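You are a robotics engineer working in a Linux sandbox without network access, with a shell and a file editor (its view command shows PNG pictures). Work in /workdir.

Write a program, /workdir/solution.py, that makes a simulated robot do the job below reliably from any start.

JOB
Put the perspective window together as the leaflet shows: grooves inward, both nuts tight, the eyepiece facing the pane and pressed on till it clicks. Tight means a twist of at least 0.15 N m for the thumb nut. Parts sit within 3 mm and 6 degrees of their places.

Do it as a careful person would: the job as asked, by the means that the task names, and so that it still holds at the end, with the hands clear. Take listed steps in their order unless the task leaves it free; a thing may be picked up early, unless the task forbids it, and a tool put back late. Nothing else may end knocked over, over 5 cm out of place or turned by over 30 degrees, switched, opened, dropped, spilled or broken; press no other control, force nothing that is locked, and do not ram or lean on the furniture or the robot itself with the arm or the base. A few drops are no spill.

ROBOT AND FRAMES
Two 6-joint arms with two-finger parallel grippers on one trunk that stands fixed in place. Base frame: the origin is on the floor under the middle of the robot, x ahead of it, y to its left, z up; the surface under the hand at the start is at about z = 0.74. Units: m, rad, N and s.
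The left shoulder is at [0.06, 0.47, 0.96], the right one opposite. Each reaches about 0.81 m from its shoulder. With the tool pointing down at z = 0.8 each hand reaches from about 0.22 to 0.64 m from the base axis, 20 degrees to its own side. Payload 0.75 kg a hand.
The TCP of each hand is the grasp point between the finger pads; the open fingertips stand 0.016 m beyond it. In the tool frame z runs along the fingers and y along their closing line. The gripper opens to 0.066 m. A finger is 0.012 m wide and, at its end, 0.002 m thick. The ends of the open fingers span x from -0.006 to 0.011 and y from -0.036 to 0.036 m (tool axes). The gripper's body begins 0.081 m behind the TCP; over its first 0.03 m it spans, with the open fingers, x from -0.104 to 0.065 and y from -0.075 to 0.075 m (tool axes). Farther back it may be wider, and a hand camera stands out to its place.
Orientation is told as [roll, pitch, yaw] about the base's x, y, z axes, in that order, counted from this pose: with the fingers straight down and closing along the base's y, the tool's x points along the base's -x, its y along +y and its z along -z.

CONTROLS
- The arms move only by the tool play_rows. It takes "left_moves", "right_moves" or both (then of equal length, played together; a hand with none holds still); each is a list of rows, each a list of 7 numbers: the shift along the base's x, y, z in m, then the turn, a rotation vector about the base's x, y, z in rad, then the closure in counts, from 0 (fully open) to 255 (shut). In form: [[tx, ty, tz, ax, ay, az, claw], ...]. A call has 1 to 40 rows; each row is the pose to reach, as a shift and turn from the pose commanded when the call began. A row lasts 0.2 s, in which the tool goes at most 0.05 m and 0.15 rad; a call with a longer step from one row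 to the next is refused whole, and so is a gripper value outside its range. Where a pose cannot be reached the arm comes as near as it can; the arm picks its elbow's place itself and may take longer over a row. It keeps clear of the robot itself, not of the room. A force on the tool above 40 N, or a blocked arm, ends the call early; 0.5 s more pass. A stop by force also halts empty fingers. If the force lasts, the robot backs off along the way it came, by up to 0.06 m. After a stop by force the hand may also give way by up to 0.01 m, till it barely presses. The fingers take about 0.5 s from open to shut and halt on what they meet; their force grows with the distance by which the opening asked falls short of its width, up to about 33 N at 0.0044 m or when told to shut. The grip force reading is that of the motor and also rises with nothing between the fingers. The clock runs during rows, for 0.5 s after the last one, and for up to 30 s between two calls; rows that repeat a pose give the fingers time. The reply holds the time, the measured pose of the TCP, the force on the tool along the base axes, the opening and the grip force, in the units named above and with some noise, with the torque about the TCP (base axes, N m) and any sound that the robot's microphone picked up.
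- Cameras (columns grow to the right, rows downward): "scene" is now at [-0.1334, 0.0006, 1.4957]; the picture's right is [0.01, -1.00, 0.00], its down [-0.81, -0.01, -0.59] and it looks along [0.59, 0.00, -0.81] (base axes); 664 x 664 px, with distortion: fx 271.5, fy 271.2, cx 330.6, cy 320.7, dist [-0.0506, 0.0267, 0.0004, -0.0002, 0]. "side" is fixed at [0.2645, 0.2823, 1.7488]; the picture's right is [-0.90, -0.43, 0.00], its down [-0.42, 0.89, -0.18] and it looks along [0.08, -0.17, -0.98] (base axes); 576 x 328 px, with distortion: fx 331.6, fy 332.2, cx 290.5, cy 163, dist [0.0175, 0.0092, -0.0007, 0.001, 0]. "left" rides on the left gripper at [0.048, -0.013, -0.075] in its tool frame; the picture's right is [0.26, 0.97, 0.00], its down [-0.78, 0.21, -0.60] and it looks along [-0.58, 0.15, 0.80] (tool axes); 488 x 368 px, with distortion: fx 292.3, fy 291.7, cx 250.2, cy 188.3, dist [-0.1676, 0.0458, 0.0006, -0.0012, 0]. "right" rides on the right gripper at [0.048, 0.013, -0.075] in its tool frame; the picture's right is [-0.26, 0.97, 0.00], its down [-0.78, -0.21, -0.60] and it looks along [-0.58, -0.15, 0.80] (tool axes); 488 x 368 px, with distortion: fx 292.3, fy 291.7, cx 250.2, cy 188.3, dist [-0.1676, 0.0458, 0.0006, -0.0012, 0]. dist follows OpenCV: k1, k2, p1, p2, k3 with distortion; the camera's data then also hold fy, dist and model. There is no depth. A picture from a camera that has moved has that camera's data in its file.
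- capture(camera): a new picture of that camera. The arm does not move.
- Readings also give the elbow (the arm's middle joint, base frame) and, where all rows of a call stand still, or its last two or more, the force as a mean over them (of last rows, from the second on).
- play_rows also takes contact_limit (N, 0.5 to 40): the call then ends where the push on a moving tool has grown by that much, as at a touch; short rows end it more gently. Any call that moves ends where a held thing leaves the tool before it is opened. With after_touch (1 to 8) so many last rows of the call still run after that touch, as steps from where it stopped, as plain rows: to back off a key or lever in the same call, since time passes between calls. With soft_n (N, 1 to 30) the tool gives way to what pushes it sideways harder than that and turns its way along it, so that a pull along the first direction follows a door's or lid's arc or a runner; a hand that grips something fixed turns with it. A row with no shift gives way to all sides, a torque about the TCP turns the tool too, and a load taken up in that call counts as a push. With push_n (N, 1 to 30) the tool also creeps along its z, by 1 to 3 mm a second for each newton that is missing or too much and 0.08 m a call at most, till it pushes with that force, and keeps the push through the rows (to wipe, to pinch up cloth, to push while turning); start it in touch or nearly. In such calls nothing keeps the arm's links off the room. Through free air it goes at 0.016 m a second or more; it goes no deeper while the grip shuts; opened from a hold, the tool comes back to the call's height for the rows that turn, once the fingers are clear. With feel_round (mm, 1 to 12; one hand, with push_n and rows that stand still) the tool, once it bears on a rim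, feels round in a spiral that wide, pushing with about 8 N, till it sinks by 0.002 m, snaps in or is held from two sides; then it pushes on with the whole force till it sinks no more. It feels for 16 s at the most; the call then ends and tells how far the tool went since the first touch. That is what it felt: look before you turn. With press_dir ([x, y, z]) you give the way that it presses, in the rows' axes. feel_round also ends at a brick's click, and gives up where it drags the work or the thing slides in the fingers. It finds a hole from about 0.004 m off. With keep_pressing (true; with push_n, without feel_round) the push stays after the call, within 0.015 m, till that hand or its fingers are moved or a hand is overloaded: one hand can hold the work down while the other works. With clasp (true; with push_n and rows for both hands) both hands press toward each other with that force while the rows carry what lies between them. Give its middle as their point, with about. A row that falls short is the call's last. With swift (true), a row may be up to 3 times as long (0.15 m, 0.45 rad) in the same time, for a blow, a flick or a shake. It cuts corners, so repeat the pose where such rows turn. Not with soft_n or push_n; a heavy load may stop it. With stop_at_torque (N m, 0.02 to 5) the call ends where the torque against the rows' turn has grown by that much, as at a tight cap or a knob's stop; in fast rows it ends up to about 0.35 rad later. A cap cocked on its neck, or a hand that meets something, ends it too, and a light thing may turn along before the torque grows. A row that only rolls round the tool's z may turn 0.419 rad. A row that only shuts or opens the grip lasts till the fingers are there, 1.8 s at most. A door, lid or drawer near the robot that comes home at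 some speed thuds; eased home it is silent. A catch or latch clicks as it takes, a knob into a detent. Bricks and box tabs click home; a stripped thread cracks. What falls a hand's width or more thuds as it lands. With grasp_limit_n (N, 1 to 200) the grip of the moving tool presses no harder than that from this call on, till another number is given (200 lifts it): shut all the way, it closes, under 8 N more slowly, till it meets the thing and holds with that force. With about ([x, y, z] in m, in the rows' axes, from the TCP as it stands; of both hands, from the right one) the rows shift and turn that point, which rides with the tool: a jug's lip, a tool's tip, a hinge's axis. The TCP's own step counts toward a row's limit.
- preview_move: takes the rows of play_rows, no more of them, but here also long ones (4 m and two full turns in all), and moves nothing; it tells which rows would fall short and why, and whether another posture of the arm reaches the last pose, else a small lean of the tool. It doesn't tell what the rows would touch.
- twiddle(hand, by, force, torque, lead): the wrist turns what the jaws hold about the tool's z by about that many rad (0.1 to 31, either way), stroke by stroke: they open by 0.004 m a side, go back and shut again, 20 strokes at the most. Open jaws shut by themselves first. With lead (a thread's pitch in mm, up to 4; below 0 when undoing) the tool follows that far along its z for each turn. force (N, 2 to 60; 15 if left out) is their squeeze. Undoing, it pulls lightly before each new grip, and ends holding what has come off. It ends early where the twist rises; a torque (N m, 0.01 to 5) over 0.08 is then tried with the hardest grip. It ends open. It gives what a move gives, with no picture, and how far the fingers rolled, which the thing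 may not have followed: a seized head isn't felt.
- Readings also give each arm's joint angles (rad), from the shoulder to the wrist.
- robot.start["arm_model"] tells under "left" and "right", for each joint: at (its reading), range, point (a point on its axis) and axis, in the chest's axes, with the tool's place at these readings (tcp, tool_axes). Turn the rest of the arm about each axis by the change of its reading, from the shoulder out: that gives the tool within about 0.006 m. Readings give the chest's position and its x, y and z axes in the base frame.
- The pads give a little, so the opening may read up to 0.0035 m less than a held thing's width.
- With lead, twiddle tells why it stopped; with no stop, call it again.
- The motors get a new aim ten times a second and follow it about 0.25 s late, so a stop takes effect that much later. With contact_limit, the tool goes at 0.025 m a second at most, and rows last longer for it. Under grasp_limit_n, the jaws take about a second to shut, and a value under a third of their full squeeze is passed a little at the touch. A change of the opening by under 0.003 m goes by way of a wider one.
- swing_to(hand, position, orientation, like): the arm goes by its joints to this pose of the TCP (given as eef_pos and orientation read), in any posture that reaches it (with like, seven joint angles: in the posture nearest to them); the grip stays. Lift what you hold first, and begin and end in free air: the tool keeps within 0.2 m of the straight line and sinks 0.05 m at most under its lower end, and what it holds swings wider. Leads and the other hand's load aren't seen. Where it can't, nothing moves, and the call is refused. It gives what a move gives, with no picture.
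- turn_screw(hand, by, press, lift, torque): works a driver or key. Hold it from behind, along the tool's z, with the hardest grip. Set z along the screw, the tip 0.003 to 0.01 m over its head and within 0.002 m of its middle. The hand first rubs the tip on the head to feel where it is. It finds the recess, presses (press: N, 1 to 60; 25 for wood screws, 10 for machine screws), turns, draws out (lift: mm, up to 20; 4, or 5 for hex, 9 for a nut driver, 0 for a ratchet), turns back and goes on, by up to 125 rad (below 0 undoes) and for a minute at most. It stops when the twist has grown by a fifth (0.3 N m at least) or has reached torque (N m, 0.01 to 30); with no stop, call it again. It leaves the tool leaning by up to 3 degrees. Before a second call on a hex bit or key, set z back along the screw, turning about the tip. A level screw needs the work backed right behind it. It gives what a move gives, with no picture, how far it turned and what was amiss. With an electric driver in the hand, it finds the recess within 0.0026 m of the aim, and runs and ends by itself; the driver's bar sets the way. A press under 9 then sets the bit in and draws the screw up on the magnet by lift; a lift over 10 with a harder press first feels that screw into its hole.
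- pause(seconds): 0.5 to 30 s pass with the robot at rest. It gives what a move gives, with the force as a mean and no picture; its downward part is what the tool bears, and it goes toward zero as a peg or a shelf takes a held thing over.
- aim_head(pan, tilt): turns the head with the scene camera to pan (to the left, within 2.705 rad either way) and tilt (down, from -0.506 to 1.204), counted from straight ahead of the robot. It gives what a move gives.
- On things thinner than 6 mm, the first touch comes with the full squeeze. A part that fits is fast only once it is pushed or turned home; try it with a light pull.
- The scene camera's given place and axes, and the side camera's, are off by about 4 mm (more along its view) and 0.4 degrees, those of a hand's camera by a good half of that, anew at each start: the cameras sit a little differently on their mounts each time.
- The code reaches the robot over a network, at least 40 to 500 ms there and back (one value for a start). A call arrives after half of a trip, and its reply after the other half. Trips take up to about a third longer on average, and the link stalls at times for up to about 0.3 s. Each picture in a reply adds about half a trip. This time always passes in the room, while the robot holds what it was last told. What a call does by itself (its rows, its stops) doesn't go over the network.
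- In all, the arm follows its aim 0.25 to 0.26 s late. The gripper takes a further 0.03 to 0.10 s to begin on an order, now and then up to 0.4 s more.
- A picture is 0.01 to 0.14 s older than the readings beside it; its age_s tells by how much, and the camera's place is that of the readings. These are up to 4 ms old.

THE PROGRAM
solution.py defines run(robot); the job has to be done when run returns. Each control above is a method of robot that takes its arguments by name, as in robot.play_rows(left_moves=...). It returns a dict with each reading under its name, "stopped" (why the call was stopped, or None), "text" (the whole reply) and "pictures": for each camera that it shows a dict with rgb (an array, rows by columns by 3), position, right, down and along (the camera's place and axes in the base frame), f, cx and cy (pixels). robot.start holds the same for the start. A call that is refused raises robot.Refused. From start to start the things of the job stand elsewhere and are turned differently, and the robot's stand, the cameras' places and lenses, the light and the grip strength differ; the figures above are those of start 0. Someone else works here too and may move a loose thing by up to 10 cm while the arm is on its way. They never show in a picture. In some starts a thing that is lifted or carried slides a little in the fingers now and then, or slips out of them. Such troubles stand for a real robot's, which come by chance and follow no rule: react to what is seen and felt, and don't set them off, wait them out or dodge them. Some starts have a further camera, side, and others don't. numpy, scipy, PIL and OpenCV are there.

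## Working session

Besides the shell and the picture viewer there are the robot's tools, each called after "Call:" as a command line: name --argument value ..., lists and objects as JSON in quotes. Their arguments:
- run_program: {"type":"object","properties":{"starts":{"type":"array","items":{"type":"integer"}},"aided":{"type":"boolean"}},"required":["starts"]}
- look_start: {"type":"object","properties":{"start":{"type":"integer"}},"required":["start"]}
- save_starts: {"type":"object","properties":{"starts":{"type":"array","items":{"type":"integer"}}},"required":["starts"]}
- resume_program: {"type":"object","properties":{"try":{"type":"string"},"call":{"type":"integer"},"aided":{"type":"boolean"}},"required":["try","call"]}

Start 0 reads:
t: 0.0
left_eef_pos: [0.3561, 0.2199, 1.0708]
left_orientation: [0.014, 0.018, -0.002]
left_force: [-0.3, -0.6, -0.5]
left_torque: [0.01, 0.0, 0.02]
left_width: 0.0659
left_gripper_force: 0.1
left_joint angles: [0.702, 0.113, 0.0, 1.395, 0.0, 1.658, 0.7]
left_elbow: [0.1309, 0.41, 1.2511]
right_eef_pos: [0.3369, -0.1036, 1.0366]
right_orientation: [-0.017, 0.014, 0.005]
right_force: [-1.3, -0.9, 0.3]
right_torque: [-0.03, -0.03, 0.02]
right_width: 0.0659
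right_gripper_force: 0.1
right_joint angles: [0.923, 0.37, 0.0, 1.138, 0.002, 1.655, 0.916]
right_elbow: [0.1591, -0.339, 1.218]
chest position: [0.0002, 0.0, 0.96]
chest axes: [[1.0, 0.0, 0.0], [0.0, 1.0, 0.0], [0.0, 0.0, 1.0]]
head pan, tilt: [0.007, 0.946]
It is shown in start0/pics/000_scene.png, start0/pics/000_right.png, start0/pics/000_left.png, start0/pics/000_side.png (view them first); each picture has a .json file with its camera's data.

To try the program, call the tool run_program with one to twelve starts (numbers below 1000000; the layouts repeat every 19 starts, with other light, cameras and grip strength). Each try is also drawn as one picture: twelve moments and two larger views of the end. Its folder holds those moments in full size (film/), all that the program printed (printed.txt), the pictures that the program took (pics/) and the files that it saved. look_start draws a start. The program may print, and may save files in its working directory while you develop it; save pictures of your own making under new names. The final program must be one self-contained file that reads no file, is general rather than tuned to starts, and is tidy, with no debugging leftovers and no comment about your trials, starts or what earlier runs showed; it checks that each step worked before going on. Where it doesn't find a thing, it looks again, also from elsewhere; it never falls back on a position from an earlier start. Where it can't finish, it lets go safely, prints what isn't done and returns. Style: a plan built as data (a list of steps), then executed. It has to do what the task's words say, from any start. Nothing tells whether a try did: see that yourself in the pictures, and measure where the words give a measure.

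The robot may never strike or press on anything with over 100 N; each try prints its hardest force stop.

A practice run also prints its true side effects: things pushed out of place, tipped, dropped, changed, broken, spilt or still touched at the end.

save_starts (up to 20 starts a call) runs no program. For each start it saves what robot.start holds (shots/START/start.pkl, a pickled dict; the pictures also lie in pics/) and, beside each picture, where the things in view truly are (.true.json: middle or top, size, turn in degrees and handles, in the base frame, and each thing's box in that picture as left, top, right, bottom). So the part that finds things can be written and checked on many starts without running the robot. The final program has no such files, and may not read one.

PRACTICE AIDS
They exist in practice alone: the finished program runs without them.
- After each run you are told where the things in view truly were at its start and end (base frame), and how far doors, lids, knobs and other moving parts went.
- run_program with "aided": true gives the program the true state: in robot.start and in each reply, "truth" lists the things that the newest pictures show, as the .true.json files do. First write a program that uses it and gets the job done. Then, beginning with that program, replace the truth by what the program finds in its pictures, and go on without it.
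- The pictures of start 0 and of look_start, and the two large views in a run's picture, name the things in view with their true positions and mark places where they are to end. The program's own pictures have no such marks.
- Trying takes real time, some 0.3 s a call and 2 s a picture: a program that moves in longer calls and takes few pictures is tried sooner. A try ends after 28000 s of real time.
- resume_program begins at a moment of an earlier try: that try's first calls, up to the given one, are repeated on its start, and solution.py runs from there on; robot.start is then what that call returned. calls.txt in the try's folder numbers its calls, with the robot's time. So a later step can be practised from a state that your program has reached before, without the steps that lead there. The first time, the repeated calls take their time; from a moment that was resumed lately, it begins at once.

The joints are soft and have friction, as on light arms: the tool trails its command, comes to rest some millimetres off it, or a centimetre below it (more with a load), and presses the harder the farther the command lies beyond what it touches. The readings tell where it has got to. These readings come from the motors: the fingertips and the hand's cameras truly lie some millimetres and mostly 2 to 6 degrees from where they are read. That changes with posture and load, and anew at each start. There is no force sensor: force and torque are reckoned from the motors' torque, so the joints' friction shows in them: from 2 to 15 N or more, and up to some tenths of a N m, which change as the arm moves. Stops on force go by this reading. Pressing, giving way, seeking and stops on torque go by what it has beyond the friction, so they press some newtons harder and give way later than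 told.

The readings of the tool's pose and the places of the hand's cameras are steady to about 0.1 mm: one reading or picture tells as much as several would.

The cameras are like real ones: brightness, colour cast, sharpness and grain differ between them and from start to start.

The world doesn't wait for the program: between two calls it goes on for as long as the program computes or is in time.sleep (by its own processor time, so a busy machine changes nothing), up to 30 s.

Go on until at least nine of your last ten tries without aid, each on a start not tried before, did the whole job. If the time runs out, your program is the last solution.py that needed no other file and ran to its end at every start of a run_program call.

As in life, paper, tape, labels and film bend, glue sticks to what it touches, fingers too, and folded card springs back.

```bash
cd /workdir; ls -laR . | head -50; cat start0/pics/*.json; nproc; python3 -V; pip list 2>/dev/null | head -50
```

```text
.:
total 16
drwxr-xr-x  4 agent agent 4096 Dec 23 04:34 .
drwxr-xr-x 22 root  root  4096 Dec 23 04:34 ..
drwxr-xr-x  2 agent agent 4096 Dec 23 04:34 pics
drwxr-xr-x  3 agent agent 4096 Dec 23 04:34 start0

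./pics:
total 8
drwxr-xr-x 2 agent agent 4096 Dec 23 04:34 .
drwxr-xr-x 4 agent agent 4096 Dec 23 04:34 ..

./start0:
total 12
drwxr-xr-x 3 agent agent 4096 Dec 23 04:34 .
drwxr-xr-x 4 agent agent 4096 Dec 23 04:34 ..
drwxr-xr-x 2 agent agent 4096 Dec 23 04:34 pics

./start0/pics:
total 1368
drwxr-xr-x 2 agent agent   4096 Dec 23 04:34 .
drwxr-xr-x 3 agent agent   4096 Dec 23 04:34 ..
-rw-r--r-- 1 agent agent    276 Jan  1  1970 000_left.json
-rw-r--r-- 1 agent agent 292307 Jan  1  1970 000_left.png
-rw-r--r-- 1 agent agent    278 Jan  1  1970 000_right.json
-rw-r--r-- 1 agent agent 219512 Jan  1  1970 000_right.png
-rw-r--r-- 1 agent agent    275 Jan  1  1970 000_scene.json
-rw-r--r-- 1 agent agent 576692 Jan  1  1970 000_scene.png
-rw-r--r-- 1 agent agent    276 Jan  1  1970 000_side.json
-rw-r--r-- 1 agent agent 279847 Jan  1  1970 000_side.png
{"position": [0.3105, 0.2057, 1.1459], "right": [-0.2547, 0.9668, 0.0178], "down": [0.7862, 0.1963, 0.5859], "along": [0.563, 0.1632, -0.8102], "f": 292.3, "cx": 250.2, "cy": 188.3, "fy": 291.7, "dist": [-0.1676, 0.0458, 0.0006, -0.0012, 0], "model": "radial", "age_s": 0.103}{"position": [0.2907, -0.0896, 1.112], "right": [0.2508, 0.9678, -0.021], "down": [0.7849, -0.1907, 0.5896], "along": [0.5666, -0.1643, -0.8074], "f": 292.3, "cx": 250.2, "cy": 188.3, "fy": 291.7, "dist": [-0.1676, 0.0458, 0.0006, -0.0012, 0], "model": "radial", "age_s": 0.109}{"position": [-0.1334, 0.0006, 1.4957], "right": [0.0073, -1.0, 0.0], "down": [-0.8109, -0.0059, -0.5852], "along": [0.5852, 0.0043, -0.8109], "f": 271.5, "cx": 330.6, "cy": 320.7, "fy": 271.2, "dist": [-0.0506, 0.0267, 0.0004, -0.0002, 0], "model": "radial", "age_s": 0.097}{"position": [0.2645, 0.2823, 1.7488], "right": [-0.9019, -0.4318, 0.0], "down": [-0.4245, 0.8867, -0.1831], "along":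 [0.0791, -0.1651, -0.9831], "f": 331.6, "cx": 290.5, "cy": 163.0, "fy": 332.2, "dist": [0.0175, 0.0092, -0.0007, 0.001, 0], "model": "radial", "age_s": 0.093}2
Python 3.13.15
```

View /workdir/start0/pics/000_scene.png

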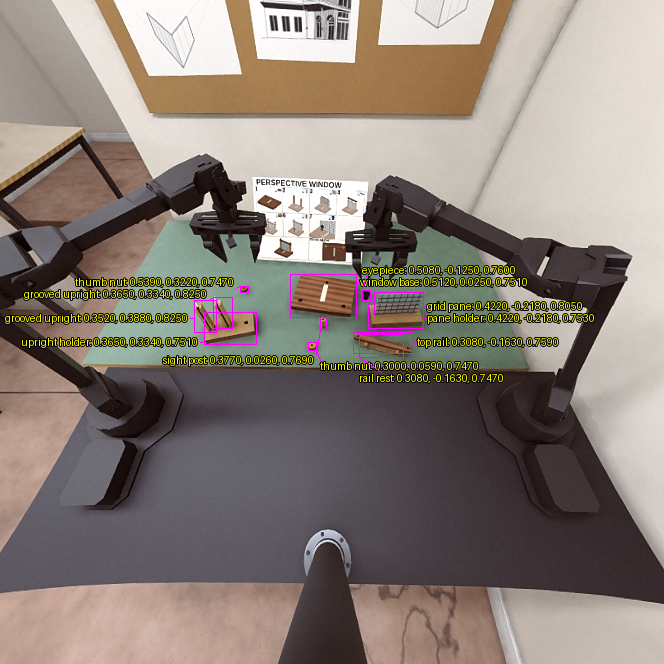

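View /workdir/start0/pics/000_right.png

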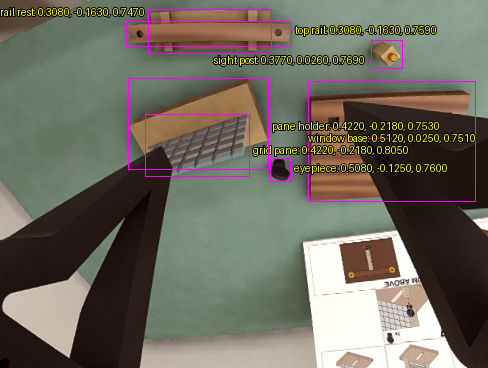

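View /workdir/start0/pics/000_left.png

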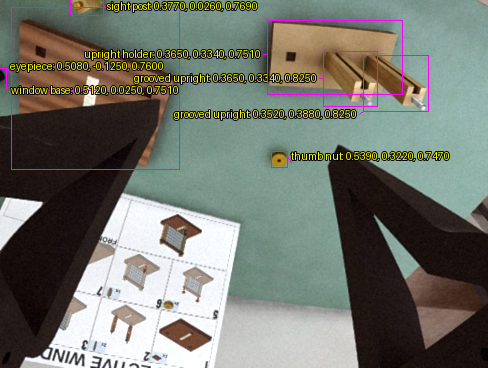

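View /workdir/start0/pics/000_side.png

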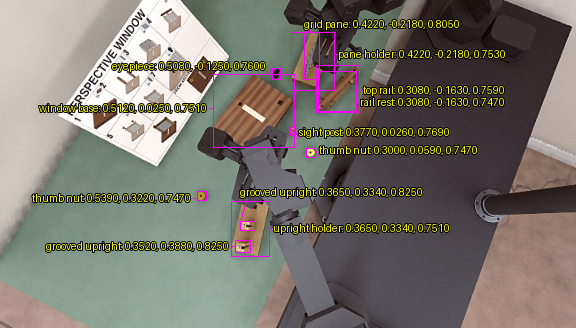

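Call:
save_starts --starts '[0,1,2,3,4,5,6,7,8,9,10,11,12,13,14,15,16,17,18]'

```text
shots/0: start.pkl, pics/000_scene.true.json, pics/000_right.true.json, pics/000_left.true.json, pics/000_side.true.json
shots/1: start.pkl, pics/000_scene.true.json, pics/000_right.true.json, pics/000_left.true.json, pics/000_side.true.json
shots/2: start.pkl, pics/000_scene.true.json, pics/000_right.true.json, pics/000_left.true.json, pics/000_side.true.json
shots/3: start.pkl, pics/000_scene.true.json, pics/000_right.true.json, pics/000_left.true.json, pics/000_side.true.json
shots/4: start.pkl, pics/000_scene.true.json, pics/000_right.true.json, pics/000_left.true.json, pics/000_side.true.json
shots/5: start.pkl, pics/000_scene.true.json, pics/000_right.true.json, pics/000_left.true.json, pics/000_side.true.json
shots/6: start.pkl, pics/000_scene.true.json, pics/000_right.true.json, pics/000_left.true.json, pics/000_side.true.json
shots/7: start.pkl, pics/000_scene.true.json, pics/000_right.true.json, pics/000_left.true.json, pics/000_side.true.json
shots/8: start.pkl, pics/000_scene.true.json, pics/000_right.true.json, pics/000_left.true.json, pics/000_side.true.json
shots/9: start.pkl, pics/000_scene.true.json, pics/000_right.true.json, pics/000_left.true.json, pics/000_side.true.json
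shots/10: start.pkl, pics/000_scene.true.json, pics/000_right.true.json, pics/000_left.true.json, pics/000_side.true.json
shots/11: start.pkl, pics/000_scene.true.json, pics/000_right.true.json, pics/000_left.true.json, pics/000_side.true.json
shots/12: start.pkl, pics/000_scene.true.json, pics/000_right.true.json, pics/000_left.true.json, pics/000_side.true.json
shots/13: start.pkl, pics/000_scene.true.json, pics/000_right.true.json, pics/000_left.true.json, pics/000_side.true.json
shots/14: start.pkl, pics/000_scene.true.json, pics/000_right.true.json, pics/000_left.true.json, pics/000_side.true.json
shots/15: start.pkl, pics/000_scene.true.json, pics/000_right.true.json, pics/000_left.true.json, pics/000_side.true.json
shots/16: start.pkl, pics/000_scene.true.json, pics/000_right.true.json, pics/000_left.true.json, pics/000_side.true.json
shots/17: start.pkl, pics/000_scene.true.json, pics/000_right.true.json, pics/000_left.true.json, pics/000_side.true.json
shots/18: start.pkl, pics/000_scene.true.json, pics/000_right.true.json, pics/000_left.true.json, pics/000_side.true.json
```

```bash
cd /workdir; ls shots/0 shots/0/pics; cat shots/0/pics/000_scene.true.json; echo; python3 -c "
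import pickle,numpy as np
s=pickle.load(open('shots/0/start.pkl','rb'))
for k,v in s.items():
    if k=='pictures':
        for c,p in v.items(): print(c,{a:(b if a!='rgb' else b.shape) for a,b in p.items()})
    else: print(k,':',v)
"; python3 -c "import cv2,scipy,numpy;print(cv2.__version__,scipy.__version__,numpy.__version__)"; python3 -c "import matplotlib" ; python3 -c "import torch"; python3 -c "import sklearn"; which gcc cc g++; free -g
```

```text
shots/0:
pics
start.pkl

shots/0/pics:
000_left.json
000_left.png
000_left.true.json
000_right.json
000_right.png
000_right.true.json
000_scene.json
000_scene.png
000_scene.true.json
000_side.json
000_side.png
000_side.true.json
{"time_s": 0.0, "things": [{"name": "window base", "centre": [0.512, 0.025, 0.751], "size": [0.21, 0.156, 0.022], "yaw": 81.0, "tilt": 0, "foot_top_z": [0.74, 0.762], "box": [290, 274, 356, 317]}, {"name": "grooved upright", "centre": [0.352, 0.388, 0.825], "size": [0.02, 0.02, 0.155], "yaw": -166.0, "tilt": 0, "foot_top_z": [0.748, 0.903], "box": [194, 300, 216, 332]}, {"name": "grooved upright", "centre": [0.365, 0.334, 0.825], "size": [0.02, 0.02, 0.155], "yaw": -166.0, "tilt": 0, "foot_top_z": [0.748, 0.903], "box": [213, 297, 232, 328]}, {"name": "grid pane", "centre": [0.422, -0.218, 0.805], "size": [0.145, 0.004, 0.119], "yaw": -86.0, "tilt": 0, "foot_top_z": [0.746, 0.865], "box": [374, 292, 423, 315]}, {"name": "top rail", "centre": [0.308, -0.163, 0.759], "size": [0.184, 0.02, 0.01], "yaw": -106.0, "tilt": 0, "foot_top_z": [0.754, 0.764], "box": [353, 332, 413, 353]}, {"name": "sight post", "centre": [0.377, 0.026, 0.769], "size": [0.016, 0.016, 0.058], "yaw": 35.0, "tilt": 0, "foot_top_z": [0.74, 0.798], "box": [320, 317, 326, 329]}, {"name": "thumb nut", "centre": [0.3, 0.059, 0.747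], "size": [0.025, 0.024, 0.014], "yaw": -164.0, "tilt": 0, "foot_top_z": [0.74, 0.754], "box": [308, 342, 316, 350]}, {"name": "thumb nut", "centre": [0.539, 0.322, 0.747], "size": [0.025, 0.024, 0.014], "yaw": -161.0, "tilt": 0, "foot_top_z": [0.74, 0.754], "box": [240, 286, 248, 292]}, {"name": "eyepiece", "centre": [0.508, -0.125, 0.76], "size": [0.028, 0.018, 0.04], "yaw": 60.0, "tilt": 0, "foot_top_z": [0.74, 0.78], "box": [362, 290, 370, 300]}, {"name": "rail rest", "centre": [0.308, -0.163, 0.747], "size": [0.14, 0.044, 0.014], "yaw": -106.0, "tilt": 0, "foot_top_z": [0.74, 0.754], "box": [359, 334, 403, 357]}, {"name": "pane holder", "centre": [0.422, -0.218, 0.753], "size": [0.17, 0.08, 0.026], "yaw": -86.0, "tilt": 0, "foot_top_z": [0.74, 0.766], "box": [368, 303, 423, 328]}, {"name": "upright holder", "centre": [0.365, 0.334, 0.751], "size": [0.16, 0.08, 0.022], "yaw": -76.0, "tilt": 0, "foot_top_z": [0.74, 0.762], "box": [204, 312, 256, 344]}]}
stopped : None
text : t: 0.0
left_eef_pos: [0.3561, 0.2199, 1.0708]
left_orientation: [0.014, 0.018, -0.002]
left_force: [-0.3, -0.6, -0.5]
left_torque: [0.01, 0.0, 0.02]
left_width: 0.0659
left_gripper_force: 0.1
left_joint angles: [0.702, 0.113, 0.0, 1.395, 0.0, 1.658, 0.7]
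left_elbow: [0.1309, 0.41, 1.2511]
right_eef_pos: [0.3369, -0.1036, 1.0366]
right_orientation: [-0.017, 0.014, 0.005]
right_force: [-1.3, -0.9, 0.3]
right_torque: [-0.03, -0.03, 0.02]
right_width: 0.0659
right_gripper_force: 0.1
right_joint angles: [0.923, 0.37, 0.0, 1.138, 0.002, 1.655, 0.916]
right_elbow: [0.1591, -0.339, 1.218]
chest position: [0.0002, 0.0, 0.96]
chest axes: [[1.0, 0.0, 0.0], [0.0, 1.0, 0.0], [0.0, 0.0, 1.0]]
head pan, tilt: [0.007, 0.946]
t : 0.0
left_eef_pos : [0.3561, 0.2199, 1.0708]
left_orientation : [0.014, 0.018, -0.002]
left_force : [-0.3, -0.6, -0.5]
left_torque : [0.01, 0.0, 0.02]
left_width : 0.0659
left_gripper_force : 0.1
left_joint angles : [0.702, 0.113, 0.0, 1.395, 0.0, 1.658, 0.7]
left_elbow : [0.1309, 0.41, 1.2511]
right_eef_pos : [0.3369, -0.1036, 1.0366]
right_orientation : [-0.017, 0.014, 0.005]
right_force : [-1.3, -0.9, 0.3]
right_torque : [-0.03, -0.03, 0.02]
right_width : 0.0659
right_gripper_force : 0.1
right_joint angles : [0.923, 0.37, 0.0, 1.138, 0.002, 1.655, 0.916]
right_elbow : [0.1591, -0.339, 1.218]
chest position : [0.0002, 0.0, 0.96]
chest axes : [[1.0, 0.0, 0.0], [0.0, 1.0, 0.0], [0.0, 0.0, 1.0]]
head pan, tilt : [0.007, 0.946]
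scene {'position': array([-1.3340e-01,  6.0000e-04,  1.4957e+00]), 'right': array([ 0.0073, -1.    ,  0.    ]), 'down': array([-0.8109, -0.0059, -0.5852]), 'along': array([ 0.5852,  0.0043, -0.8109]), 'f': 271.5, 'cx': 330.6, 'cy': 320.7, 'fy': 271.2, 'dist': array([-0.0506,  0.0267,  0.0004, -0.0002,  0.    ]), 'model': 'radial', 'age_s': 0.097, 'rgb': (664, 664, 3)}
right {'position': array([ 0.2907, -0.0896,  1.112 ]), 'right': array([ 0.2508,  0.9678, -0.021 ]), 'down': array([ 0.7849, -0.1907,  0.5896]), 'along': array([ 0.5666, -0.1643, -0.8074]), 'f': 292.3, 'cx': 250.2, 'cy': 188.3, 'fy': 291.7, 'dist': array([-0.1676,  0.0458,  0.0006, -0.0012,  0.    ]), 'model': 'radial', 'age_s': 0.109, 'rgb': (368, 488, 3)}
left {'position': array([0.3105, 0.2057, 1.1459]), 'right': array([-0.2547,  0.9668,  0.0178]), 'down': array([0.7862, 0.1963, 0.5859]), 'along': array([ 0.563 ,  0.1632, -0.8102]), 'f': 292.3, 'cx': 250.2, 'cy': 188.3, 'fy': 291.7, 'dist': array([-0.1676,  0.0458,  0.0006, -0.0012,  0.    ]), 'model': 'radial', 'age_s': 0.103, 'rgb': (368, 488, 3)}
side {'position': array([0.2645, 0.2823, 1.7488]), 'right': array([-0.9019, -0.4318,  0.    ]), 'down': array([-0.4245,  0.8867, -0.1831]), 'along': array([ 0.0791, -0.1651, -0.9831]), 'f': 331.6, 'cx': 290.5, 'cy': 163.0, 'fy': 332.2, 'dist': array([ 0.0175,  0.0092, -0.0007,  0.001 ,  0.    ]), 'model': 'radial', 'age_s': 0.093, 'rgb': (328, 576, 3)}
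arm_model : {'left': {'at': [0.70145, 0.11292, 0.0, 1.39469, 0.00052, 1.65754, 0.699], 'range': [[-3.05433, 3.05433], [-1.81514, 1.22173], [0.0, 0.0], [0.03491, 3.10669], [-3.05433, 3.05433], [-1.8326, 2.19911], [-3.05433, 3.05433]], 'point': [[0.06, 0.47, -0.048], [0.06, 0.47, 0.0], [0.06, 0.47, 0.0], [0.131, 0.41, 0.2914], [0.2835, 0.2812, 0.304], [0.3597, 0.2168, 0.3104], [0.3578, 0.2184, 0.2056]], 'axis': [[0.0, 0.0, -1.0], [0.6453, 0.7639, 0.0], [0.0, 0.0, 0.0], [0.6453, 0.7639, 0.0], [-0.7624, 0.644, -0.0633], [0.6453, 0.7639, -0.0005], [0.0182, -0.0147, 0.9997]], 'slides': [False, False, False, False, False, False, False], 'tcp': [0.3562, 0.2198, 0.1107], 'tool_axes': [[-0.9998, 0.0015, 0.0174], [0.0017, 0.9999, 0.0147], [-0.0174, 0.0147, -0.9997]]}, 'right': {'at': [0.92293, 0.37088, 0.0, 1.13848, 0.00122, 1.65457, 0.917], 'range': [[-3.05433, 3.05433], [-1.81514, 1.22173], [0.0, 0.0], [0.03491, 3.10669], [-3.05433, 3.05433], [-1.8326, 2.19911], [-3.05433, 3.05433]], 'point': [[0.06, -0.47, -0.0481], [0.06, -0.47, 0.0], [0.06, -0.47, 0.0], [0.1591, -0.339, 0.258], [0.2796, -0.1799, 0.2703], [0.3398, -0.1003, 0.2765], [0.3383, -0.1021, 0.1717]], 'axis': [[0.0, 0.0, 1.0], [-0.7974, 0.6035, 0.0], [0.0, 0.0, 0.0], [-0.7974, 0.6035, 0.0], [0.6023, 0.7959, 0.0615], [-0.7974, 0.6034, 0.0012], [-0.0144, -0.0171, -0.9998]], 'slides': [False, False, False, False, False, False, False], 'tcp': [0.337, -0.1037, 0.0768], 'tool_axes': [[-0.9999, -0.0051, 0.0137], [-0.0053, 0.9998, -0.017], [-0.0136, -0.0171, -0.9998]]}}
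4.12.0 1.16.1 2.3.5
               total        used        free      shared  buff/cache   available
Mem:               3           0           3           0           0           3
Swap:              0           0           0Traceback (most recent call last):
  File "<string>", line 1, in <module>
    import matplotlib
ModuleNotFoundError: No module named 'matplotlib'
Traceback (most recent call last):
  File "<string>", line 1, in <module>
    import torch
ModuleNotFoundError: No module named 'torch'
Traceback (most recent call last):
  File "<string>", line 1, in <module>
    import sklearn
ModuleNotFoundError: No module named 'sklearn'
which: no gcc in (/usr/local/sbin:/usr/local/bin:/usr/sbin:/usr/bin:/sbin:/bin)
which: no cc in (/usr/local/sbin:/usr/local/bin:/usr/sbin:/usr/bin:/sbin:/bin)
which: no g++ in (/usr/local/sbin:/usr/local/bin:/usr/sbin:/usr/bin:/sbin:/bin)
```

```bash
cd /workdir; python3 -c "
import pickle,json,glob,numpy as np
for i in range(19):
    s=pickle.load(open(f'shots/{i}/start.pkl','rb'))
    T={}
    for f in glob.glob(f'shots/{i}/pics/*.true.json'):
        for t in json.load(open(f))['things']:
            T[(t['name'],tuple(t['centre']))]=t
    print(i,list(s['pictures']),[ (p['rgb'].shape[:2],p['f']) for p in s['pictures'].values()][:3], s['arm_model']['left']['point'][1], s['chest position'],s['pictures']['scene']['position'])
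    print('   ',' | '.join(f\"{k[0].split()[0][:3]+k[0].split()[-1][:3]} {k[1][0]:.2f},{k[1][1]:.2f},{t['yaw']:.0f}\" for k,t in sorted(T.items()) if 'rest' not in k[0] and 'pane holder' not in k[0]), ' z0',min(t['foot_top_z'][0] for t in T.values()))
    if i==0: S={k[0]:t['size'] for k,t in T.items()}
    for k,t in T.items():
        if t['size']!=S[k[0]] or t['tilt']: print('     ',k[0],t['size'],t['tilt'])
"
```

```text
0 ['scene', 'right', 'left', 'side'] [((664, 664), 271.5), ((368, 488), 292.3), ((368, 488), 292.3)] [0.06, 0.47, 0.0] [0.0002, 0.0, 0.96] [-1.3340e-01  6.0000e-04  1.4957e+00]
    eyeeye 0.51,-0.12,60 | gripan 0.42,-0.22,-86 | groupr 0.35,0.39,-166 | groupr 0.36,0.33,-166 | sigpos 0.38,0.03,35 | thunut 0.30,0.06,-164 | thunut 0.54,0.32,-161 | toprai 0.31,-0.16,-106 | uprhol 0.36,0.33,-76 | winbas 0.51,0.03,81  z0 0.74
1 ['scene', 'right', 'left', 'side'] [((664, 664), 364.5), ((368, 488), 292.3), ((368, 488), 292.3)] [0.06, 0.47, 0.0] [0.0, -0.0, 0.9598] [-0.1275 -0.0106  1.5048]
    eyeeye 0.32,0.14,-144 | gripan 0.43,-0.33,-101 | groupr 0.51,0.24,174 | groupr 0.51,0.29,174 | sigpos 0.54,0.36,42 | thunut 0.28,-0.03,148 | thunut 0.33,0.32,114 | toprai 0.29,-0.38,-74 | uprhol 0.51,0.24,-96 | winbas 0.48,-0.03,68  z0 0.74
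2 ['scene', 'right', 'left', 'side'] [((664, 664), 362.6), ((368, 488), 292.3), ((368, 488), 292.3)] [0.06, 0.47, 0.0] [0.0002, 0.0001, 0.9602] [-0.13    0.0037  1.5003]
    eyeeye 0.35,-0.14,-109 | gripan 0.53,-0.28,-107 | groupr 0.57,0.38,160 | groupr 0.59,0.43,160 | sigpos 0.52,0.21,-138 | thunut 0.43,0.44,61 | thunut 0.61,0.12,-176 | toprai 0.41,-0.32,-88 | uprhol 0.57,0.38,-110 | winbas 0.53,-0.04,-21  z0 0.74
3 ['scene', 'right', 'left', 'side'] [((664, 664), 258.8), ((368, 488), 292.3), ((368, 488), 292.3)] [0.06, 0.47, 0.0] [-0.0001, -0.0, 0.9601] [-0.1262  0.0046  1.506 ]
    eyeeye 0.44,-0.13,-25 | gripan 0.61,-0.25,-94 | groupr 0.50,0.39,176 | groupr 0.51,0.45,176 | sigpos 0.66,0.35,84 | thunut 0.53,0.51,53 | thunut 0.59,0.15,-68 | toprai 0.49,-0.26,-119 | uprhol 0.50,0.39,-94 | winbas 0.44,0.10,-83  z0 0.74
4 ['scene', 'right', 'left', 'side'] [((664, 664), 259.5), ((368, 488), 292.3), ((368, 488), 292.3)] [0.06, 0.47, 0.0] [-0.0, -0.0001, 0.9599] [-0.1361 -0.0096  1.4931]
    eyeeye 0.31,-0.14,-67 | gripan 0.55,-0.36,-110 | groupr 0.48,0.25,-179 | groupr 0.48,0.20,-179 | sigpos 0.36,0.02,120 | thunut 0.34,0.07,84 | thunut 0.40,0.32,72 | toprai 0.42,-0.32,-89 | uprhol 0.48,0.20,-89 | winbas 0.52,-0.04,123  z0 0.74
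5 ['scene', 'right', 'left', 'side'] [((664, 664), 354.7), ((368, 488), 292.3), ((368, 488), 292.3)] [0.06, 0.47, 0.0] [-0.0001, 0.0, 0.9599] [-0.1403  0.0106  1.4888]
    eyeeye 0.42,-0.11,82 | gripan 0.54,-0.21,-121 | groupr 0.32,0.45,-177 | groupr 0.32,0.39,-177 | lealea 0.78,0.14,-92 | sigpos 0.51,0.44,-124 | thunut 0.29,0.14,176 | thunut 0.50,0.54,-36 | toprai 0.33,-0.20,-111 | uprhol 0.32,0.39,-87 | winbas 0.46,0.13,-16  z0 0.74Traceback (most recent call last):
  File "<string>", line 13, in <module>
    if t['size']!=S[k[0]] or t['tilt']: print('     ',k[0],t['size'],t['tilt'])
                  ~^^^^^^
KeyError: 'leaflet'
```

```bash
cd /workdir; python3 -c "
import pickle,json,glob,numpy as np
S={}
for i in range(19):
    s=pickle.load(open(f'shots/{i}/start.pkl','rb'))
    T={}
    for f in glob.glob(f'shots/{i}/pics/*.true.json'):
        for t in json.load(open(f))['things']:
            T[(t['name'],tuple(t['centre']))]=t
    if i>5: print(i,len(s['pictures']),[ (p['f']) for p in s['pictures'].values()][:2],end='')
    if i>5: print('   ','|'.join(f\"{k[0].split()[-1][:4]} {k[1][0]:.2f},{k[1][1]:.2f},{t['yaw']:.0f}\" for k,t in sorted(T.items()) if 'rest' not in k[0] and 'holder' not in k[0]), ' z0',min(t['foot_top_z'][0] for t in T.values()))
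    for k,t in T.items():
        S.setdefault(k[0],t['size'])
        if t['size']!=S[k[0]] or t['tilt']: print('     ',k[0],t['size'],t['tilt'])
print(S)
"
```

```text
6 4 [366.2, 292.3]    eyep 0.55,-0.05,53|pane 0.45,-0.31,-101|upri 0.43,0.35,-173|upri 0.43,0.29,-173|leaf 0.73,-0.10,-99|post 0.63,0.15,-174|nut 0.27,0.07,73|nut 0.49,0.16,35|rail 0.30,-0.34,-113|base 0.40,-0.01,96  z0 0.74
7 4 [332.3, 292.3]    eyep 0.61,0.10,125|pane 0.51,-0.24,-85|upri 0.40,0.42,-169|upri 0.41,0.37,-169|leaf 0.78,0.12,-84|post 0.29,0.04,129|nut 0.50,0.23,-86|nut 0.55,0.30,-70|rail 0.34,-0.32,-72|base 0.45,0.04,48  z0 0.74
8 4 [320.0, 292.3]    eyep 0.50,-0.17,-48|pane 0.45,-0.34,-55|upri 0.52,0.34,-146|upri 0.55,0.29,-146|post 0.30,0.10,-70|nut 0.34,0.50,14|nut 0.43,0.13,133|rail 0.28,-0.20,-91|base 0.49,0.00,-170  z0 0.74
9 4 [295.7, 292.3]    eyep 0.58,-0.23,115|pane 0.47,-0.30,-85|upri 0.53,0.33,172|upri 0.53,0.39,172|leaf 0.73,-0.04,-90|post 0.35,0.46,-31|nut 0.33,0.13,13|nut 0.43,0.37,-68|rail 0.34,-0.29,-70|base 0.49,-0.03,-79  z0 0.74
10 4 [293.9, 292.3]    eyep 0.55,0.08,47|pane 0.58,-0.31,-66|upri 0.44,0.21,153|upri 0.46,0.26,153|post 0.32,-0.10,48|nut 0.33,0.36,107|nut 0.45,0.34,35|rail 0.36,-0.34,-52|base 0.50,-0.08,-89  z0 0.74
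11 4 [352.4, 292.3]    eyep 0.51,-0.15,90|pane 0.43,-0.39,-110|upri 0.36,0.27,-167|upri 0.37,0.22,-167|post 0.63,0.28,-163|nut 0.47,0.32,121|nut 0.51,0.14,-28|rail 0.32,-0.35,-97|base 0.45,-0.02,-179  z0 0.74
12 4 [295.4, 292.3]    eyep 0.28,-0.24,-165|pane 0.47,-0.35,-63|upri 0.31,0.30,-143|upri 0.34,0.25,-143|post 0.46,-0.13,-90|nut 0.35,0.01,52|nut 0.47,0.33,-21|rail 0.33,-0.32,-90|base 0.53,-0.01,-179  z0 0.74
13 4 [302.1, 292.3]    eyep 0.31,0.20,23|pane 0.50,-0.30,-85|upri 0.55,0.35,-170|upri 0.56,0.30,-170|post 0.38,0.15,-14|nut 0.44,0.17,-57|nut 0.52,0.15,-81|rail 0.33,-0.26,-97|base 0.52,-0.08,-90  z0 0.74
14 4 [365.4, 292.3]    eyep 0.27,-0.10,-126|pane 0.46,-0.39,-98|upri 0.51,0.35,-155|upri 0.54,0.30,-155|leaf 0.73,0.03,-92|post 0.46,0.14,-1|nut 0.35,0.13,145|nut 0.50,0.16,-121|rail 0.34,-0.38,-63|base 0.47,-0.09,68  z0 0.74
15 4 [316.2, 292.3]    eyep 0.29,-0.12,173|pane 0.47,-0.34,-56|upri 0.41,0.30,171|upri 0.42,0.36,171|post 0.29,0.26,-50|nut 0.33,0.11,-117|nut 0.51,0.46,104|rail 0.34,-0.30,-89|base 0.48,-0.07,36  z0 0.74
16 4 [291.8, 292.3]    eyep 0.34,0.00,-149|pane 0.47,-0.23,-93|upri 0.39,0.39,-154|upri 0.41,0.34,-154|post 0.29,0.01,97|nut 0.23,-0.08,64|nut 0.26,0.11,-130|rail 0.34,-0.26,-103|base 0.47,0.12,-97  z0 0.74
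17 4 [335.5, 292.3]    eyep 0.36,-0.01,161|pane 0.50,-0.49,-90|upri 0.51,0.20,164|upri 0.53,0.25,164|post 0.39,0.29,178|nut 0.36,-0.13,7|nut 0.41,0.17,-117|rail 0.32,-0.42,-55|base 0.49,-0.10,-78  z0 0.74
18 4 [265.1, 292.3]    eyep 0.37,-0.06,69|pane 0.49,-0.37,-102|upri 0.44,0.29,167|upri 0.45,0.35,167|post 0.29,0.32,-42|nut 0.28,0.05,-22|nut 0.35,0.20,149|rail 0.37,-0.39,-96|base 0.52,-0.04,79  z0 0.74
{'window base': [0.21, 0.156, 0.022], 'grooved upright': [0.02, 0.02, 0.155], 'grid pane': [0.145, 0.004, 0.119], 'top rail': [0.184, 0.02, 0.01], 'sight post': [0.016, 0.016, 0.058], 'thumb nut': [0.025, 0.024, 0.014], 'eyepiece': [0.028, 0.018, 0.04], 'rail rest': [0.14, 0.044, 0.014], 'pane holder': [0.17, 0.08, 0.026], 'upright holder': [0.16, 0.08, 0.022], 'leaflet': [0.42, 0.193, 0.265]}
```

```bash
mkdir -p /workdir/dev && cd /workdir && cat > dev/base0.py <<'EOF'
import numpy as np, cv2, pickle
from scipy.spatial.transform import Rotation as Rot
R0=np.diag([-1.,1,-1])
def ori2R(o): return Rot.from_euler('xyz',o).as_matrix()@R0
def R2ori(R): return Rot.from_matrix(R@R0.T).as_euler('xyz')
def Rz(a): return Rot.from_rotvec([0,0,a]).as_matrix()
def Ry(a): return Rot.from_rotvec([0,a,0]).as_matrix()
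def Rx(a): return Rot.from_rotvec([a,0,0]).as_matrix()
class B:
    def __init__(s,robot):
        s.r=robot; s.last=robot.start; s.log=[]
        s.cmd={h:(np.array(s.last[h+'_eef_pos']),ori2R(s.last[h+'_orientation'])) for h in('left','right')}
        s.claw={'left':0,'right':0}
    def pose(s,h): return np.array(s.last[h+'_eef_pos']),ori2R(s.last[h+'_orientation'])
    def move(s,h,p,R,claw=None,v=0.04,w=0.13,hold=1,**kw):
        if claw is not None: s.claw[h]=claw
        p0,Ra=s.cmd[h]; d=np.array(p)-p0; rv=Rot.from_matrix(R@Ra.T).as_rotvec()
        n=max(1,int(np.ceil(max(np.linalg.norm(d)/v,np.linalg.norm(rv)/w))))
        rows=[[*(d*k/n),*(rv*k/n),s.claw[h]] for k in range(1,n+1)]
        rows+= [rows[-1]]*hold
        rows=[[float(x) for x in r] for r in rows]
        s.last=s.r.play_rows(**{h+'_moves':rows},**kw)
        s.cmd[h]=(np.array(p),R)
        pm,Rm=s.pose(h)
        print('move',h,np.round(p,4),'err',np.round((pm-p)*1000,1),np.round(np.degrees(Rot.from_matrix(Rm@R.T).as_rotvec()),1),'F',s.last[h+'_force'],s.last['stopped'],list(s.last.get('pictures',{})))
        return s.last
    def cap(s,c,tag=''):
        r=s.r.capture(camera=c); s.log.append((tag,c,r)); return r
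    def save(s): pickle.dump(s.log,open('log.pkl','wb'))
EOF
cat dev/base0.py > solution.py; cat >> solution.py <<'EOF'
def run(robot):
    b=B(robot)
    print([m for m in dir(robot) if not m.startswith('_')])
    r=b.move('left',[0.50,0.17,0.98],Ry(-0.35)@R0); print(r['text']); print(r.keys())
    r=b.cap('left'); print(r['text']); print(r.keys())
    b.move('left',[0.60,0.12,0.96],Ry(-0.35)@R0); b.cap('left')
    b.move('left',[0.60,0.02,0.96],Ry(-0.35)@R0); b.cap('left')
    b.move('left',[0.60,-0.05,0.96],Ry(-0.35)@R0); b.cap('left')
    b.move('left',[0.35,0.30,1.05],R0)
    print(robot.aim_head(pan=0,tilt=0.6)['text'])
    b.cap('scene')
    b.save()
EOF
```

```text
(no output)
```

Call:
run_program --starts '[0]' --aided true

```text
start 0: the program ran to its end; ended at 14 s after 11 calls; force stops 0; side effects: none; picture: runs/002_start0/film.png
truly, at the start (base frame, m): window base middle [0.512, 0.025, 0.751], turned 81.0 degrees; grooved upright middle [0.352, 0.388, 0.825], turned -166.0 degrees; grooved upright middle [0.365, 0.334, 0.825], turned -166.0 degrees; grid pane middle [0.422, -0.218, 0.805], turned -86.0 degrees; top rail middle [0.308, -0.163, 0.759], turned -106.0 degrees; sight post middle [0.377, 0.026, 0.769], turned 35.0 degrees; thumb nut middle [0.3, 0.059, 0.747], turned -164.0 degrees; thumb nut middle [0.539, 0.322, 0.747], turned -161.0 degrees; eyepiece middle [0.508, -0.125, 0.76], turned 60.0 degrees; rail rest middle [0.308, -0.163, 0.747], turned -106.0 degrees; pane holder middle [0.422, -0.218, 0.753], turned -86.0 degrees; upright holder middle [0.365, 0.334, 0.751], turned -76.0 degrees
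truly, at the end (base frame, m): window base middle [0.512, 0.025, 0.751], turned 81.0 degrees; grooved upright middle [0.352, 0.388, 0.825], turned -166.0 degrees; grooved upright middle [0.365, 0.334, 0.825], turned -166.0 degrees; grid pane middle [0.422, -0.218, 0.805], turned -86.0 degrees; top rail middle [0.308, -0.163, 0.759], turned -106.0 degrees; sight post middle [0.377, 0.026, 0.769], turned 35.0 degrees; thumb nut middle [0.3, 0.059, 0.747], turned -164.0 degrees; thumb nut middle [0.539, 0.322, 0.747], turned -161.0 degrees; eyepiece middle [0.508, -0.125, 0.76], turned 60.0 degrees; rail rest middle [0.308, -0.163, 0.747], turned -106.0 degrees; pane holder middle [0.422, -0.218, 0.753], turned -86.0 degrees; upright holder middle [0.365, 0.334, 0.751], turned -76.0 degrees
 'start']
move left [0.5  0.17 0.98] err [-5.9  0.1 -3.5] [ 0.5  0.6 -0.6] F [-10.1, 8.6, -2.1] None []
t: 2.0
left_eef_pos: [0.4941, 0.1701, 0.9765]
left_orientation: [0.009, -0.339, -0.014]
left_force: [-10.1, 8.6, -2.1]
left_torque: [0.04, 0.12, -0.07]
left_width: 0.0659
left_gripper_force: 0.0
left_joint angles: [0.686, 0.426, 0.0, 1.292, -0.234, 1.171, 0.735]
left_elbow: [0.198, 0.357, 1.209]
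right_eef_pos: [0.3371, -0.1037, 1.0366]
right_orientation: [-0.018, 0.012, 0.005]
right_force: [-0.3, -2.4, -1.5]
right_torque: [0.1, -0.01, 0.06]
right_width: 0.0659
right_gripper_force: 0.0
right_joint angles: [0.923, 0.372, 0.0, 1.138, 0.0, 1.655, 0.916]
right_elbow: [0.1591, -0.339, 1.218]
left joints allow a turn about the tool's z of: [3.665, -2.269]
chest position: [0.0002, 0.0, 0.96]
chest axes: [[1.0, 0.0, 0.0], [0.0, 1.0, 0.0], [0.0, 0.0, 1.0]]
head pan, tilt: [0.007, 0.946]
dict_keys(['stopped', 'text', 't', 'left_eef_pos', 'left_orientation', 'left_force', 'left_torque', 'left_width', 'left_gripper_force', 'left_joint angles', 'left_elbow', 'right_eef_pos', 'right_orientation', 'right_force', 'right_torque', 'right_width', 'right_gripper_force', 'right_joint angles', 'right_elbow', "left joints allow a turn about the tool's z of", 'chest position', 'chest axes', 'head pan, tilt', 'truth', 'pictures'])
taken
dict_keys(['stopped', 'text', 'taken', 'truth', 'pictures'])
move left [0.6  0.12 0.96] err [-11.6   2.1  -2. ] [-0.  -0.1 -0.4] F [-5.5, 3.8, -0.3] None []
move left [0.6  0.02 0.96] err [-12.6 102.9  -8.4] [ 0.6  0.7 -0.2] F [-4.3, 2.7, 1.1] None []
move left [ 0.6  -0.05  0.96] err [-12.1 172.5  -5.8] [ 0.3  0.5 -0.2] F [-3.4, 1.8, 1.0] None []
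move left [0.35 0.3  1.05] err [ -7.7 171.    1.9] [-0.9  0.   0. ] F [7.6, -0.9, 2.9] None []
t: 13.4
left_eef_pos: [0.3417, 0.4711, 1.0518]
left_orientation: [-0.015, 0.0, 0.0]
left_force: [8.4, -0.5, 2.8]
left_torque: [0.05, -0.05, 0.06]
left_width: 0.0659
left_gripper_force: 0.1
left_joint angles: [-0.016, -0.255, 0.0, 1.871, 0.016, 1.525, -0.016]
left_elbow: [0.042, 0.4699, 1.265]
right_eef_pos: [0.337, -0.1035, 1.0367]
right_orientation: [-0.018, 0.012, 0.005]
right_force: [1.2, -0.5, 0.6]
right_torque: [0.03, -0.02, 0.03]
right_width: 0.0659
right_gripper_force: 0.1
right_joint angles: [0.923, 0.372, 0.0, 1.138, -0.002, 1.655, 0.918]
right_elbow: [0.1591, -0.339, 1.218]
chest position: [0.0002, 0.0, 0.96]
chest axes: [[1.0, 0.0, 0.0], [0.0, 1.0, 0.0], [0.0, 0.0, 1.0]]
head pan, tilt: [0.002, 0.6]
```

```bash
cd /workdir; ls runs/002_start0 runs/002_start0/*/; cat runs/002_start0/calls.txt; head -5 runs/002_start0/printed.txt
```

```text
runs/002_start0:
calls.txt
film
film.png
log.pkl
pics
printed.txt
solution.py

runs/002_start0/film/:
00_0s.png
01_0s.png
02_6s.png
03_6s.png
04_6s.png
05_12s.png
06_12s.png
07_14s.png
08_14s.png
09_14s.png
10_14s.png
11_14s.png

runs/002_start0/pics/:
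000_left.json
000_left.png
000_right.json
000_right.png
000_scene.json
000_scene.png
000_side.json
000_side.png
002_left.json
002_left.png
004_left.json
004_left.png
007_left.json
007_left.png
009_left.json
009_left.png
013_scene.json
013_scene.png
1 2.0 s play_rows
2 2.3 s capture
3 4.2 s play_rows
4 4.5 s capture
5 5.8 s play_rows
6 6.2 s capture
7 7.5 s play_rows
8 7.9 s capture
9 11.8 s play_rows
10 13.4 s aim_head
11 13.8 s capture
['Refused', 'start']
move left [0.5  0.17 0.98] err [-5.9  0.1 -3.5] [ 0.5  0.6 -0.6] F [-10.1, 8.6, -2.1] None []
t: 2.0
left_eef_pos: [0.4941, 0.1701, 0.9765]
left_orientation: [0.009, -0.339, -0.014]
```

View /workdir/runs/002_start0/pics/004_left.png

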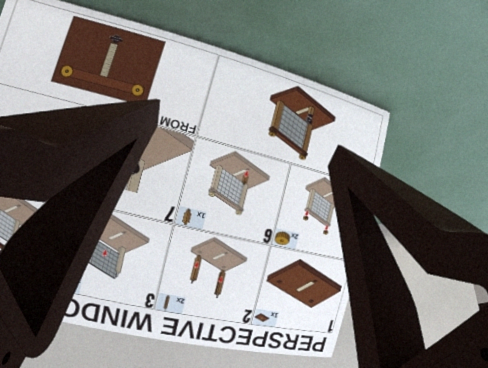

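View /workdir/runs/002_start0/film.png

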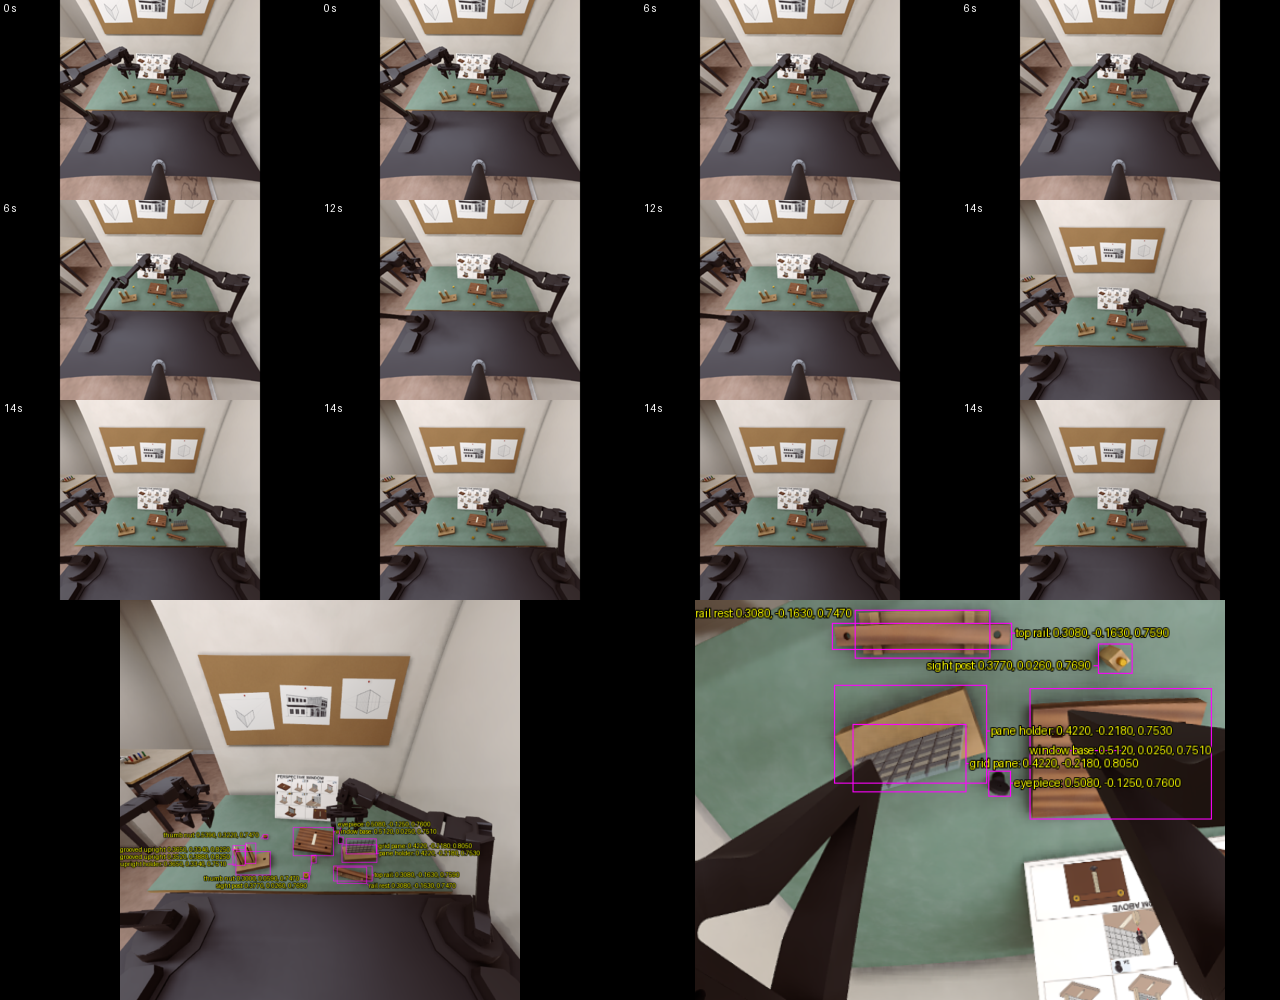

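```bash
cd /workdir; cat > dev/cam.py <<'EOF'
import numpy as np, cv2, json
def K(c): return np.array([[c['f'],0,c['cx']],[0,c['fy'],c['cy']],[0,0,1.]])
def Rc(c): return np.array([c['right'],c['down'],c['along']],float)
def ray(c,uv):
    u=cv2.undistortPointsIter(np.array(uv,float).reshape(-1,1,2),K(c),np.array(c['dist'],float),None,None,(3,50,1e-9)).reshape(-1,2)
    return np.c_[u,np.ones(len(u))]@Rc(c)
def onz(c,uv,z):
    d=ray(c,uv); p=np.array(c['position']); return p+d*((z-p[2])/d[:,2:3])
def proj(c,P):
    q=(np.array(P,float).reshape(-1,3)-np.array(c['position']))@Rc(c).T
    return cv2.projectPoints(q,np.zeros(3),np.zeros(3),K(c),np.array(c['dist'],float))[0].reshape(-1,2)
EOF
python3 -c "
import sys;sys.path.insert(0,'dev')
from cam import *
c=json.load(open('start0/pics/000_scene.json'))
print(onz(c,[[258,261],[352,265]],0.745),onz(c,[[252,177],[368,181]],1.0))
"
cat dev/base0.py > solution.py; cat >> solution.py <<'EOF'
def run(robot):
    b=B(robot)
    b.move('right',[0.30,-0.45,1.05],R0)
    R=Rz(-0.2)@Ry(-0.45)@R0
    for p in [(0.66,0.17,0.99),(0.66,0.07,0.99),(0.66,-0.02,0.99),(0.62,-0.06,0.91),(0.62,0.02,0.91),(0.62,0.15,0.91)]:
        b.move('left',p,R); b.cap('left')
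    b.move('left',[0.35,0.30,1.05],R0)
    b.save()
EOF
```

```text
[[ 0.70713632  0.3031191   0.745     ]
 [ 0.68513644 -0.07934425  0.745     ]] [[ 0.88598383  0.30200576  1.        ]
 [ 0.85669538 -0.12909915  1.        ]]
```

```bash
cd /workdir; cat dev/base0.py > solution.py; cat >> solution.py <<'EOF'
def run(robot):
    b=B(robot)
    b.move('right',[0.30,-0.45,1.05],R0)
    R=Rz(-0.3)@Ry(-0.7)@R0
    for p in [(0.68,0.25,1.0),(0.745,0.24,0.96),(0.735,0.14,0.96),(0.72,0.05,0.96),(0.68,0.0,0.89),(0.70,0.07,0.88),(0.71,0.16,0.88),(0.72,0.25,0.88),(0.66,0.21,0.82),(0.65,0.03,0.83)]:
        b.move('left',p,R); b.cap('left')
    b.move('left',[0.35,0.30,1.05],R0)
    b.save()
EOF
```

```text
(no output)
```

Call:
run_program --starts '[0]'

```text
start 0: the program ran to its end; ended at 29 s after 22 calls; force stops 0; side effects: none; picture: runs/003_start0/film.png
truly, at the start (base frame, m): window base middle [0.512, 0.025, 0.751], turned 81.0 degrees; grooved upright middle [0.352, 0.388, 0.825], turned -166.0 degrees; grooved upright middle [0.365, 0.334, 0.825], turned -166.0 degrees; grid pane middle [0.422, -0.218, 0.805], turned -86.0 degrees; top rail middle [0.308, -0.163, 0.759], turned -106.0 degrees; sight post middle [0.377, 0.026, 0.769], turned 35.0 degrees; thumb nut middle [0.3, 0.059, 0.747], turned -164.0 degrees; thumb nut middle [0.539, 0.322, 0.747], turned -161.0 degrees; eyepiece middle [0.508, -0.125, 0.76], turned 60.0 degrees; rail rest middle [0.308, -0.163, 0.747], turned -106.0 degrees; pane holder middle [0.422, -0.218, 0.753], turned -86.0 degrees; upright holder middle [0.365, 0.334, 0.751], turned -76.0 degrees
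truly, at the end (base frame, m): window base middle [0.512, 0.025, 0.751], turned 81.0 degrees; grooved upright middle [0.352, 0.388, 0.825], turned -166.0 degrees; grooved upright middle [0.365, 0.334, 0.825], turned -166.0 degrees; grid pane middle [0.422, -0.218, 0.805], turned -86.0 degrees; top rail middle [0.308, -0.163, 0.759], turned -106.0 degrees; sight post middle [0.377, 0.026, 0.769], turned 35.0 degrees; thumb nut middle [0.3, 0.059, 0.747], turned -164.0 degrees; thumb nut middle [0.539, 0.322, 0.747], turned -161.0 degrees; eyepiece middle [0.508, -0.125, 0.76], turned 60.0 degrees; upright holder middle [0.365, 0.334, 0.751], turned -76.0 degrees; pane holder middle [0.422, -0.218, 0.753], turned -86.0 degrees; rail rest middle [0.308, -0.163, 0.747], turned -106.0 degrees
move right [ 0.3  -0.45  1.05] err [1.4 0.4 5.9] [ 0.9 -0.1 -0.1] F [6.0, 2.2, 1.5] None []
move left [0.68 0.25 1.  ] err [-3.5  0.  -8.2] [-0.   1.3 -0.6] F [-16.4, 5.6, -3.1] None []
move left [0.745 0.24  0.96 ] err [-11.7  -0.8  -9.8] [-0.1  1.6 -0.7] F [-9.8, 2.2, 0.1] None []
move left [0.735 0.14  0.96 ] err [ -0.6  99.6 -10.1] [ 0.   1.4 -0.7] F [-6.2, 3.3, -1.2] None []
move left [0.72 0.05 0.96] err [ 12.5 181.6  -7.8] [-0.1  1.  -0.6] F [-8.2, 3.5, -0.8] None []
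move left [0.68 0.   0.89] err [  7.1 182.6 -16.1] [ 0.6  1.9 -0.6] F [-8.3, 5.0, -1.0] None []
move left [0.7  0.07 0.88] err [ 10.5 182.5 -19.1] [ 0.1  1.8 -0.2] F [19.4, -6.5, -3.2] None []
move left [0.71 0.16 0.88] err [ 10.5 179.2 -17. ] [-0.3  1.8 -0.4] F [18.8, -3.8, -2.9] None []
move left [0.72 0.25 0.88] err [  6.7 178.5 -18. ] [-0.9  2.2 -0.4] F [-2.4, -0.7, -3.8] None []
move left [0.66 0.21 0.82] err [  7.5 180.8 -13.1] [-0.9  1.5 -0.3] F [13.1, -1.1, -5.8] None []
move left [0.65 0.03 0.83] err [  6.5 181.2  -3.6] [-0.3  0.7 -0.7] F [-12.8, 5.7, 2.5] None []
move left [0.35 0.3  1.05] err [ 11.1 176.6  -0.5] [-0.9  0.8  0.1] F [0.2, -1.2, -5.9] None []
```

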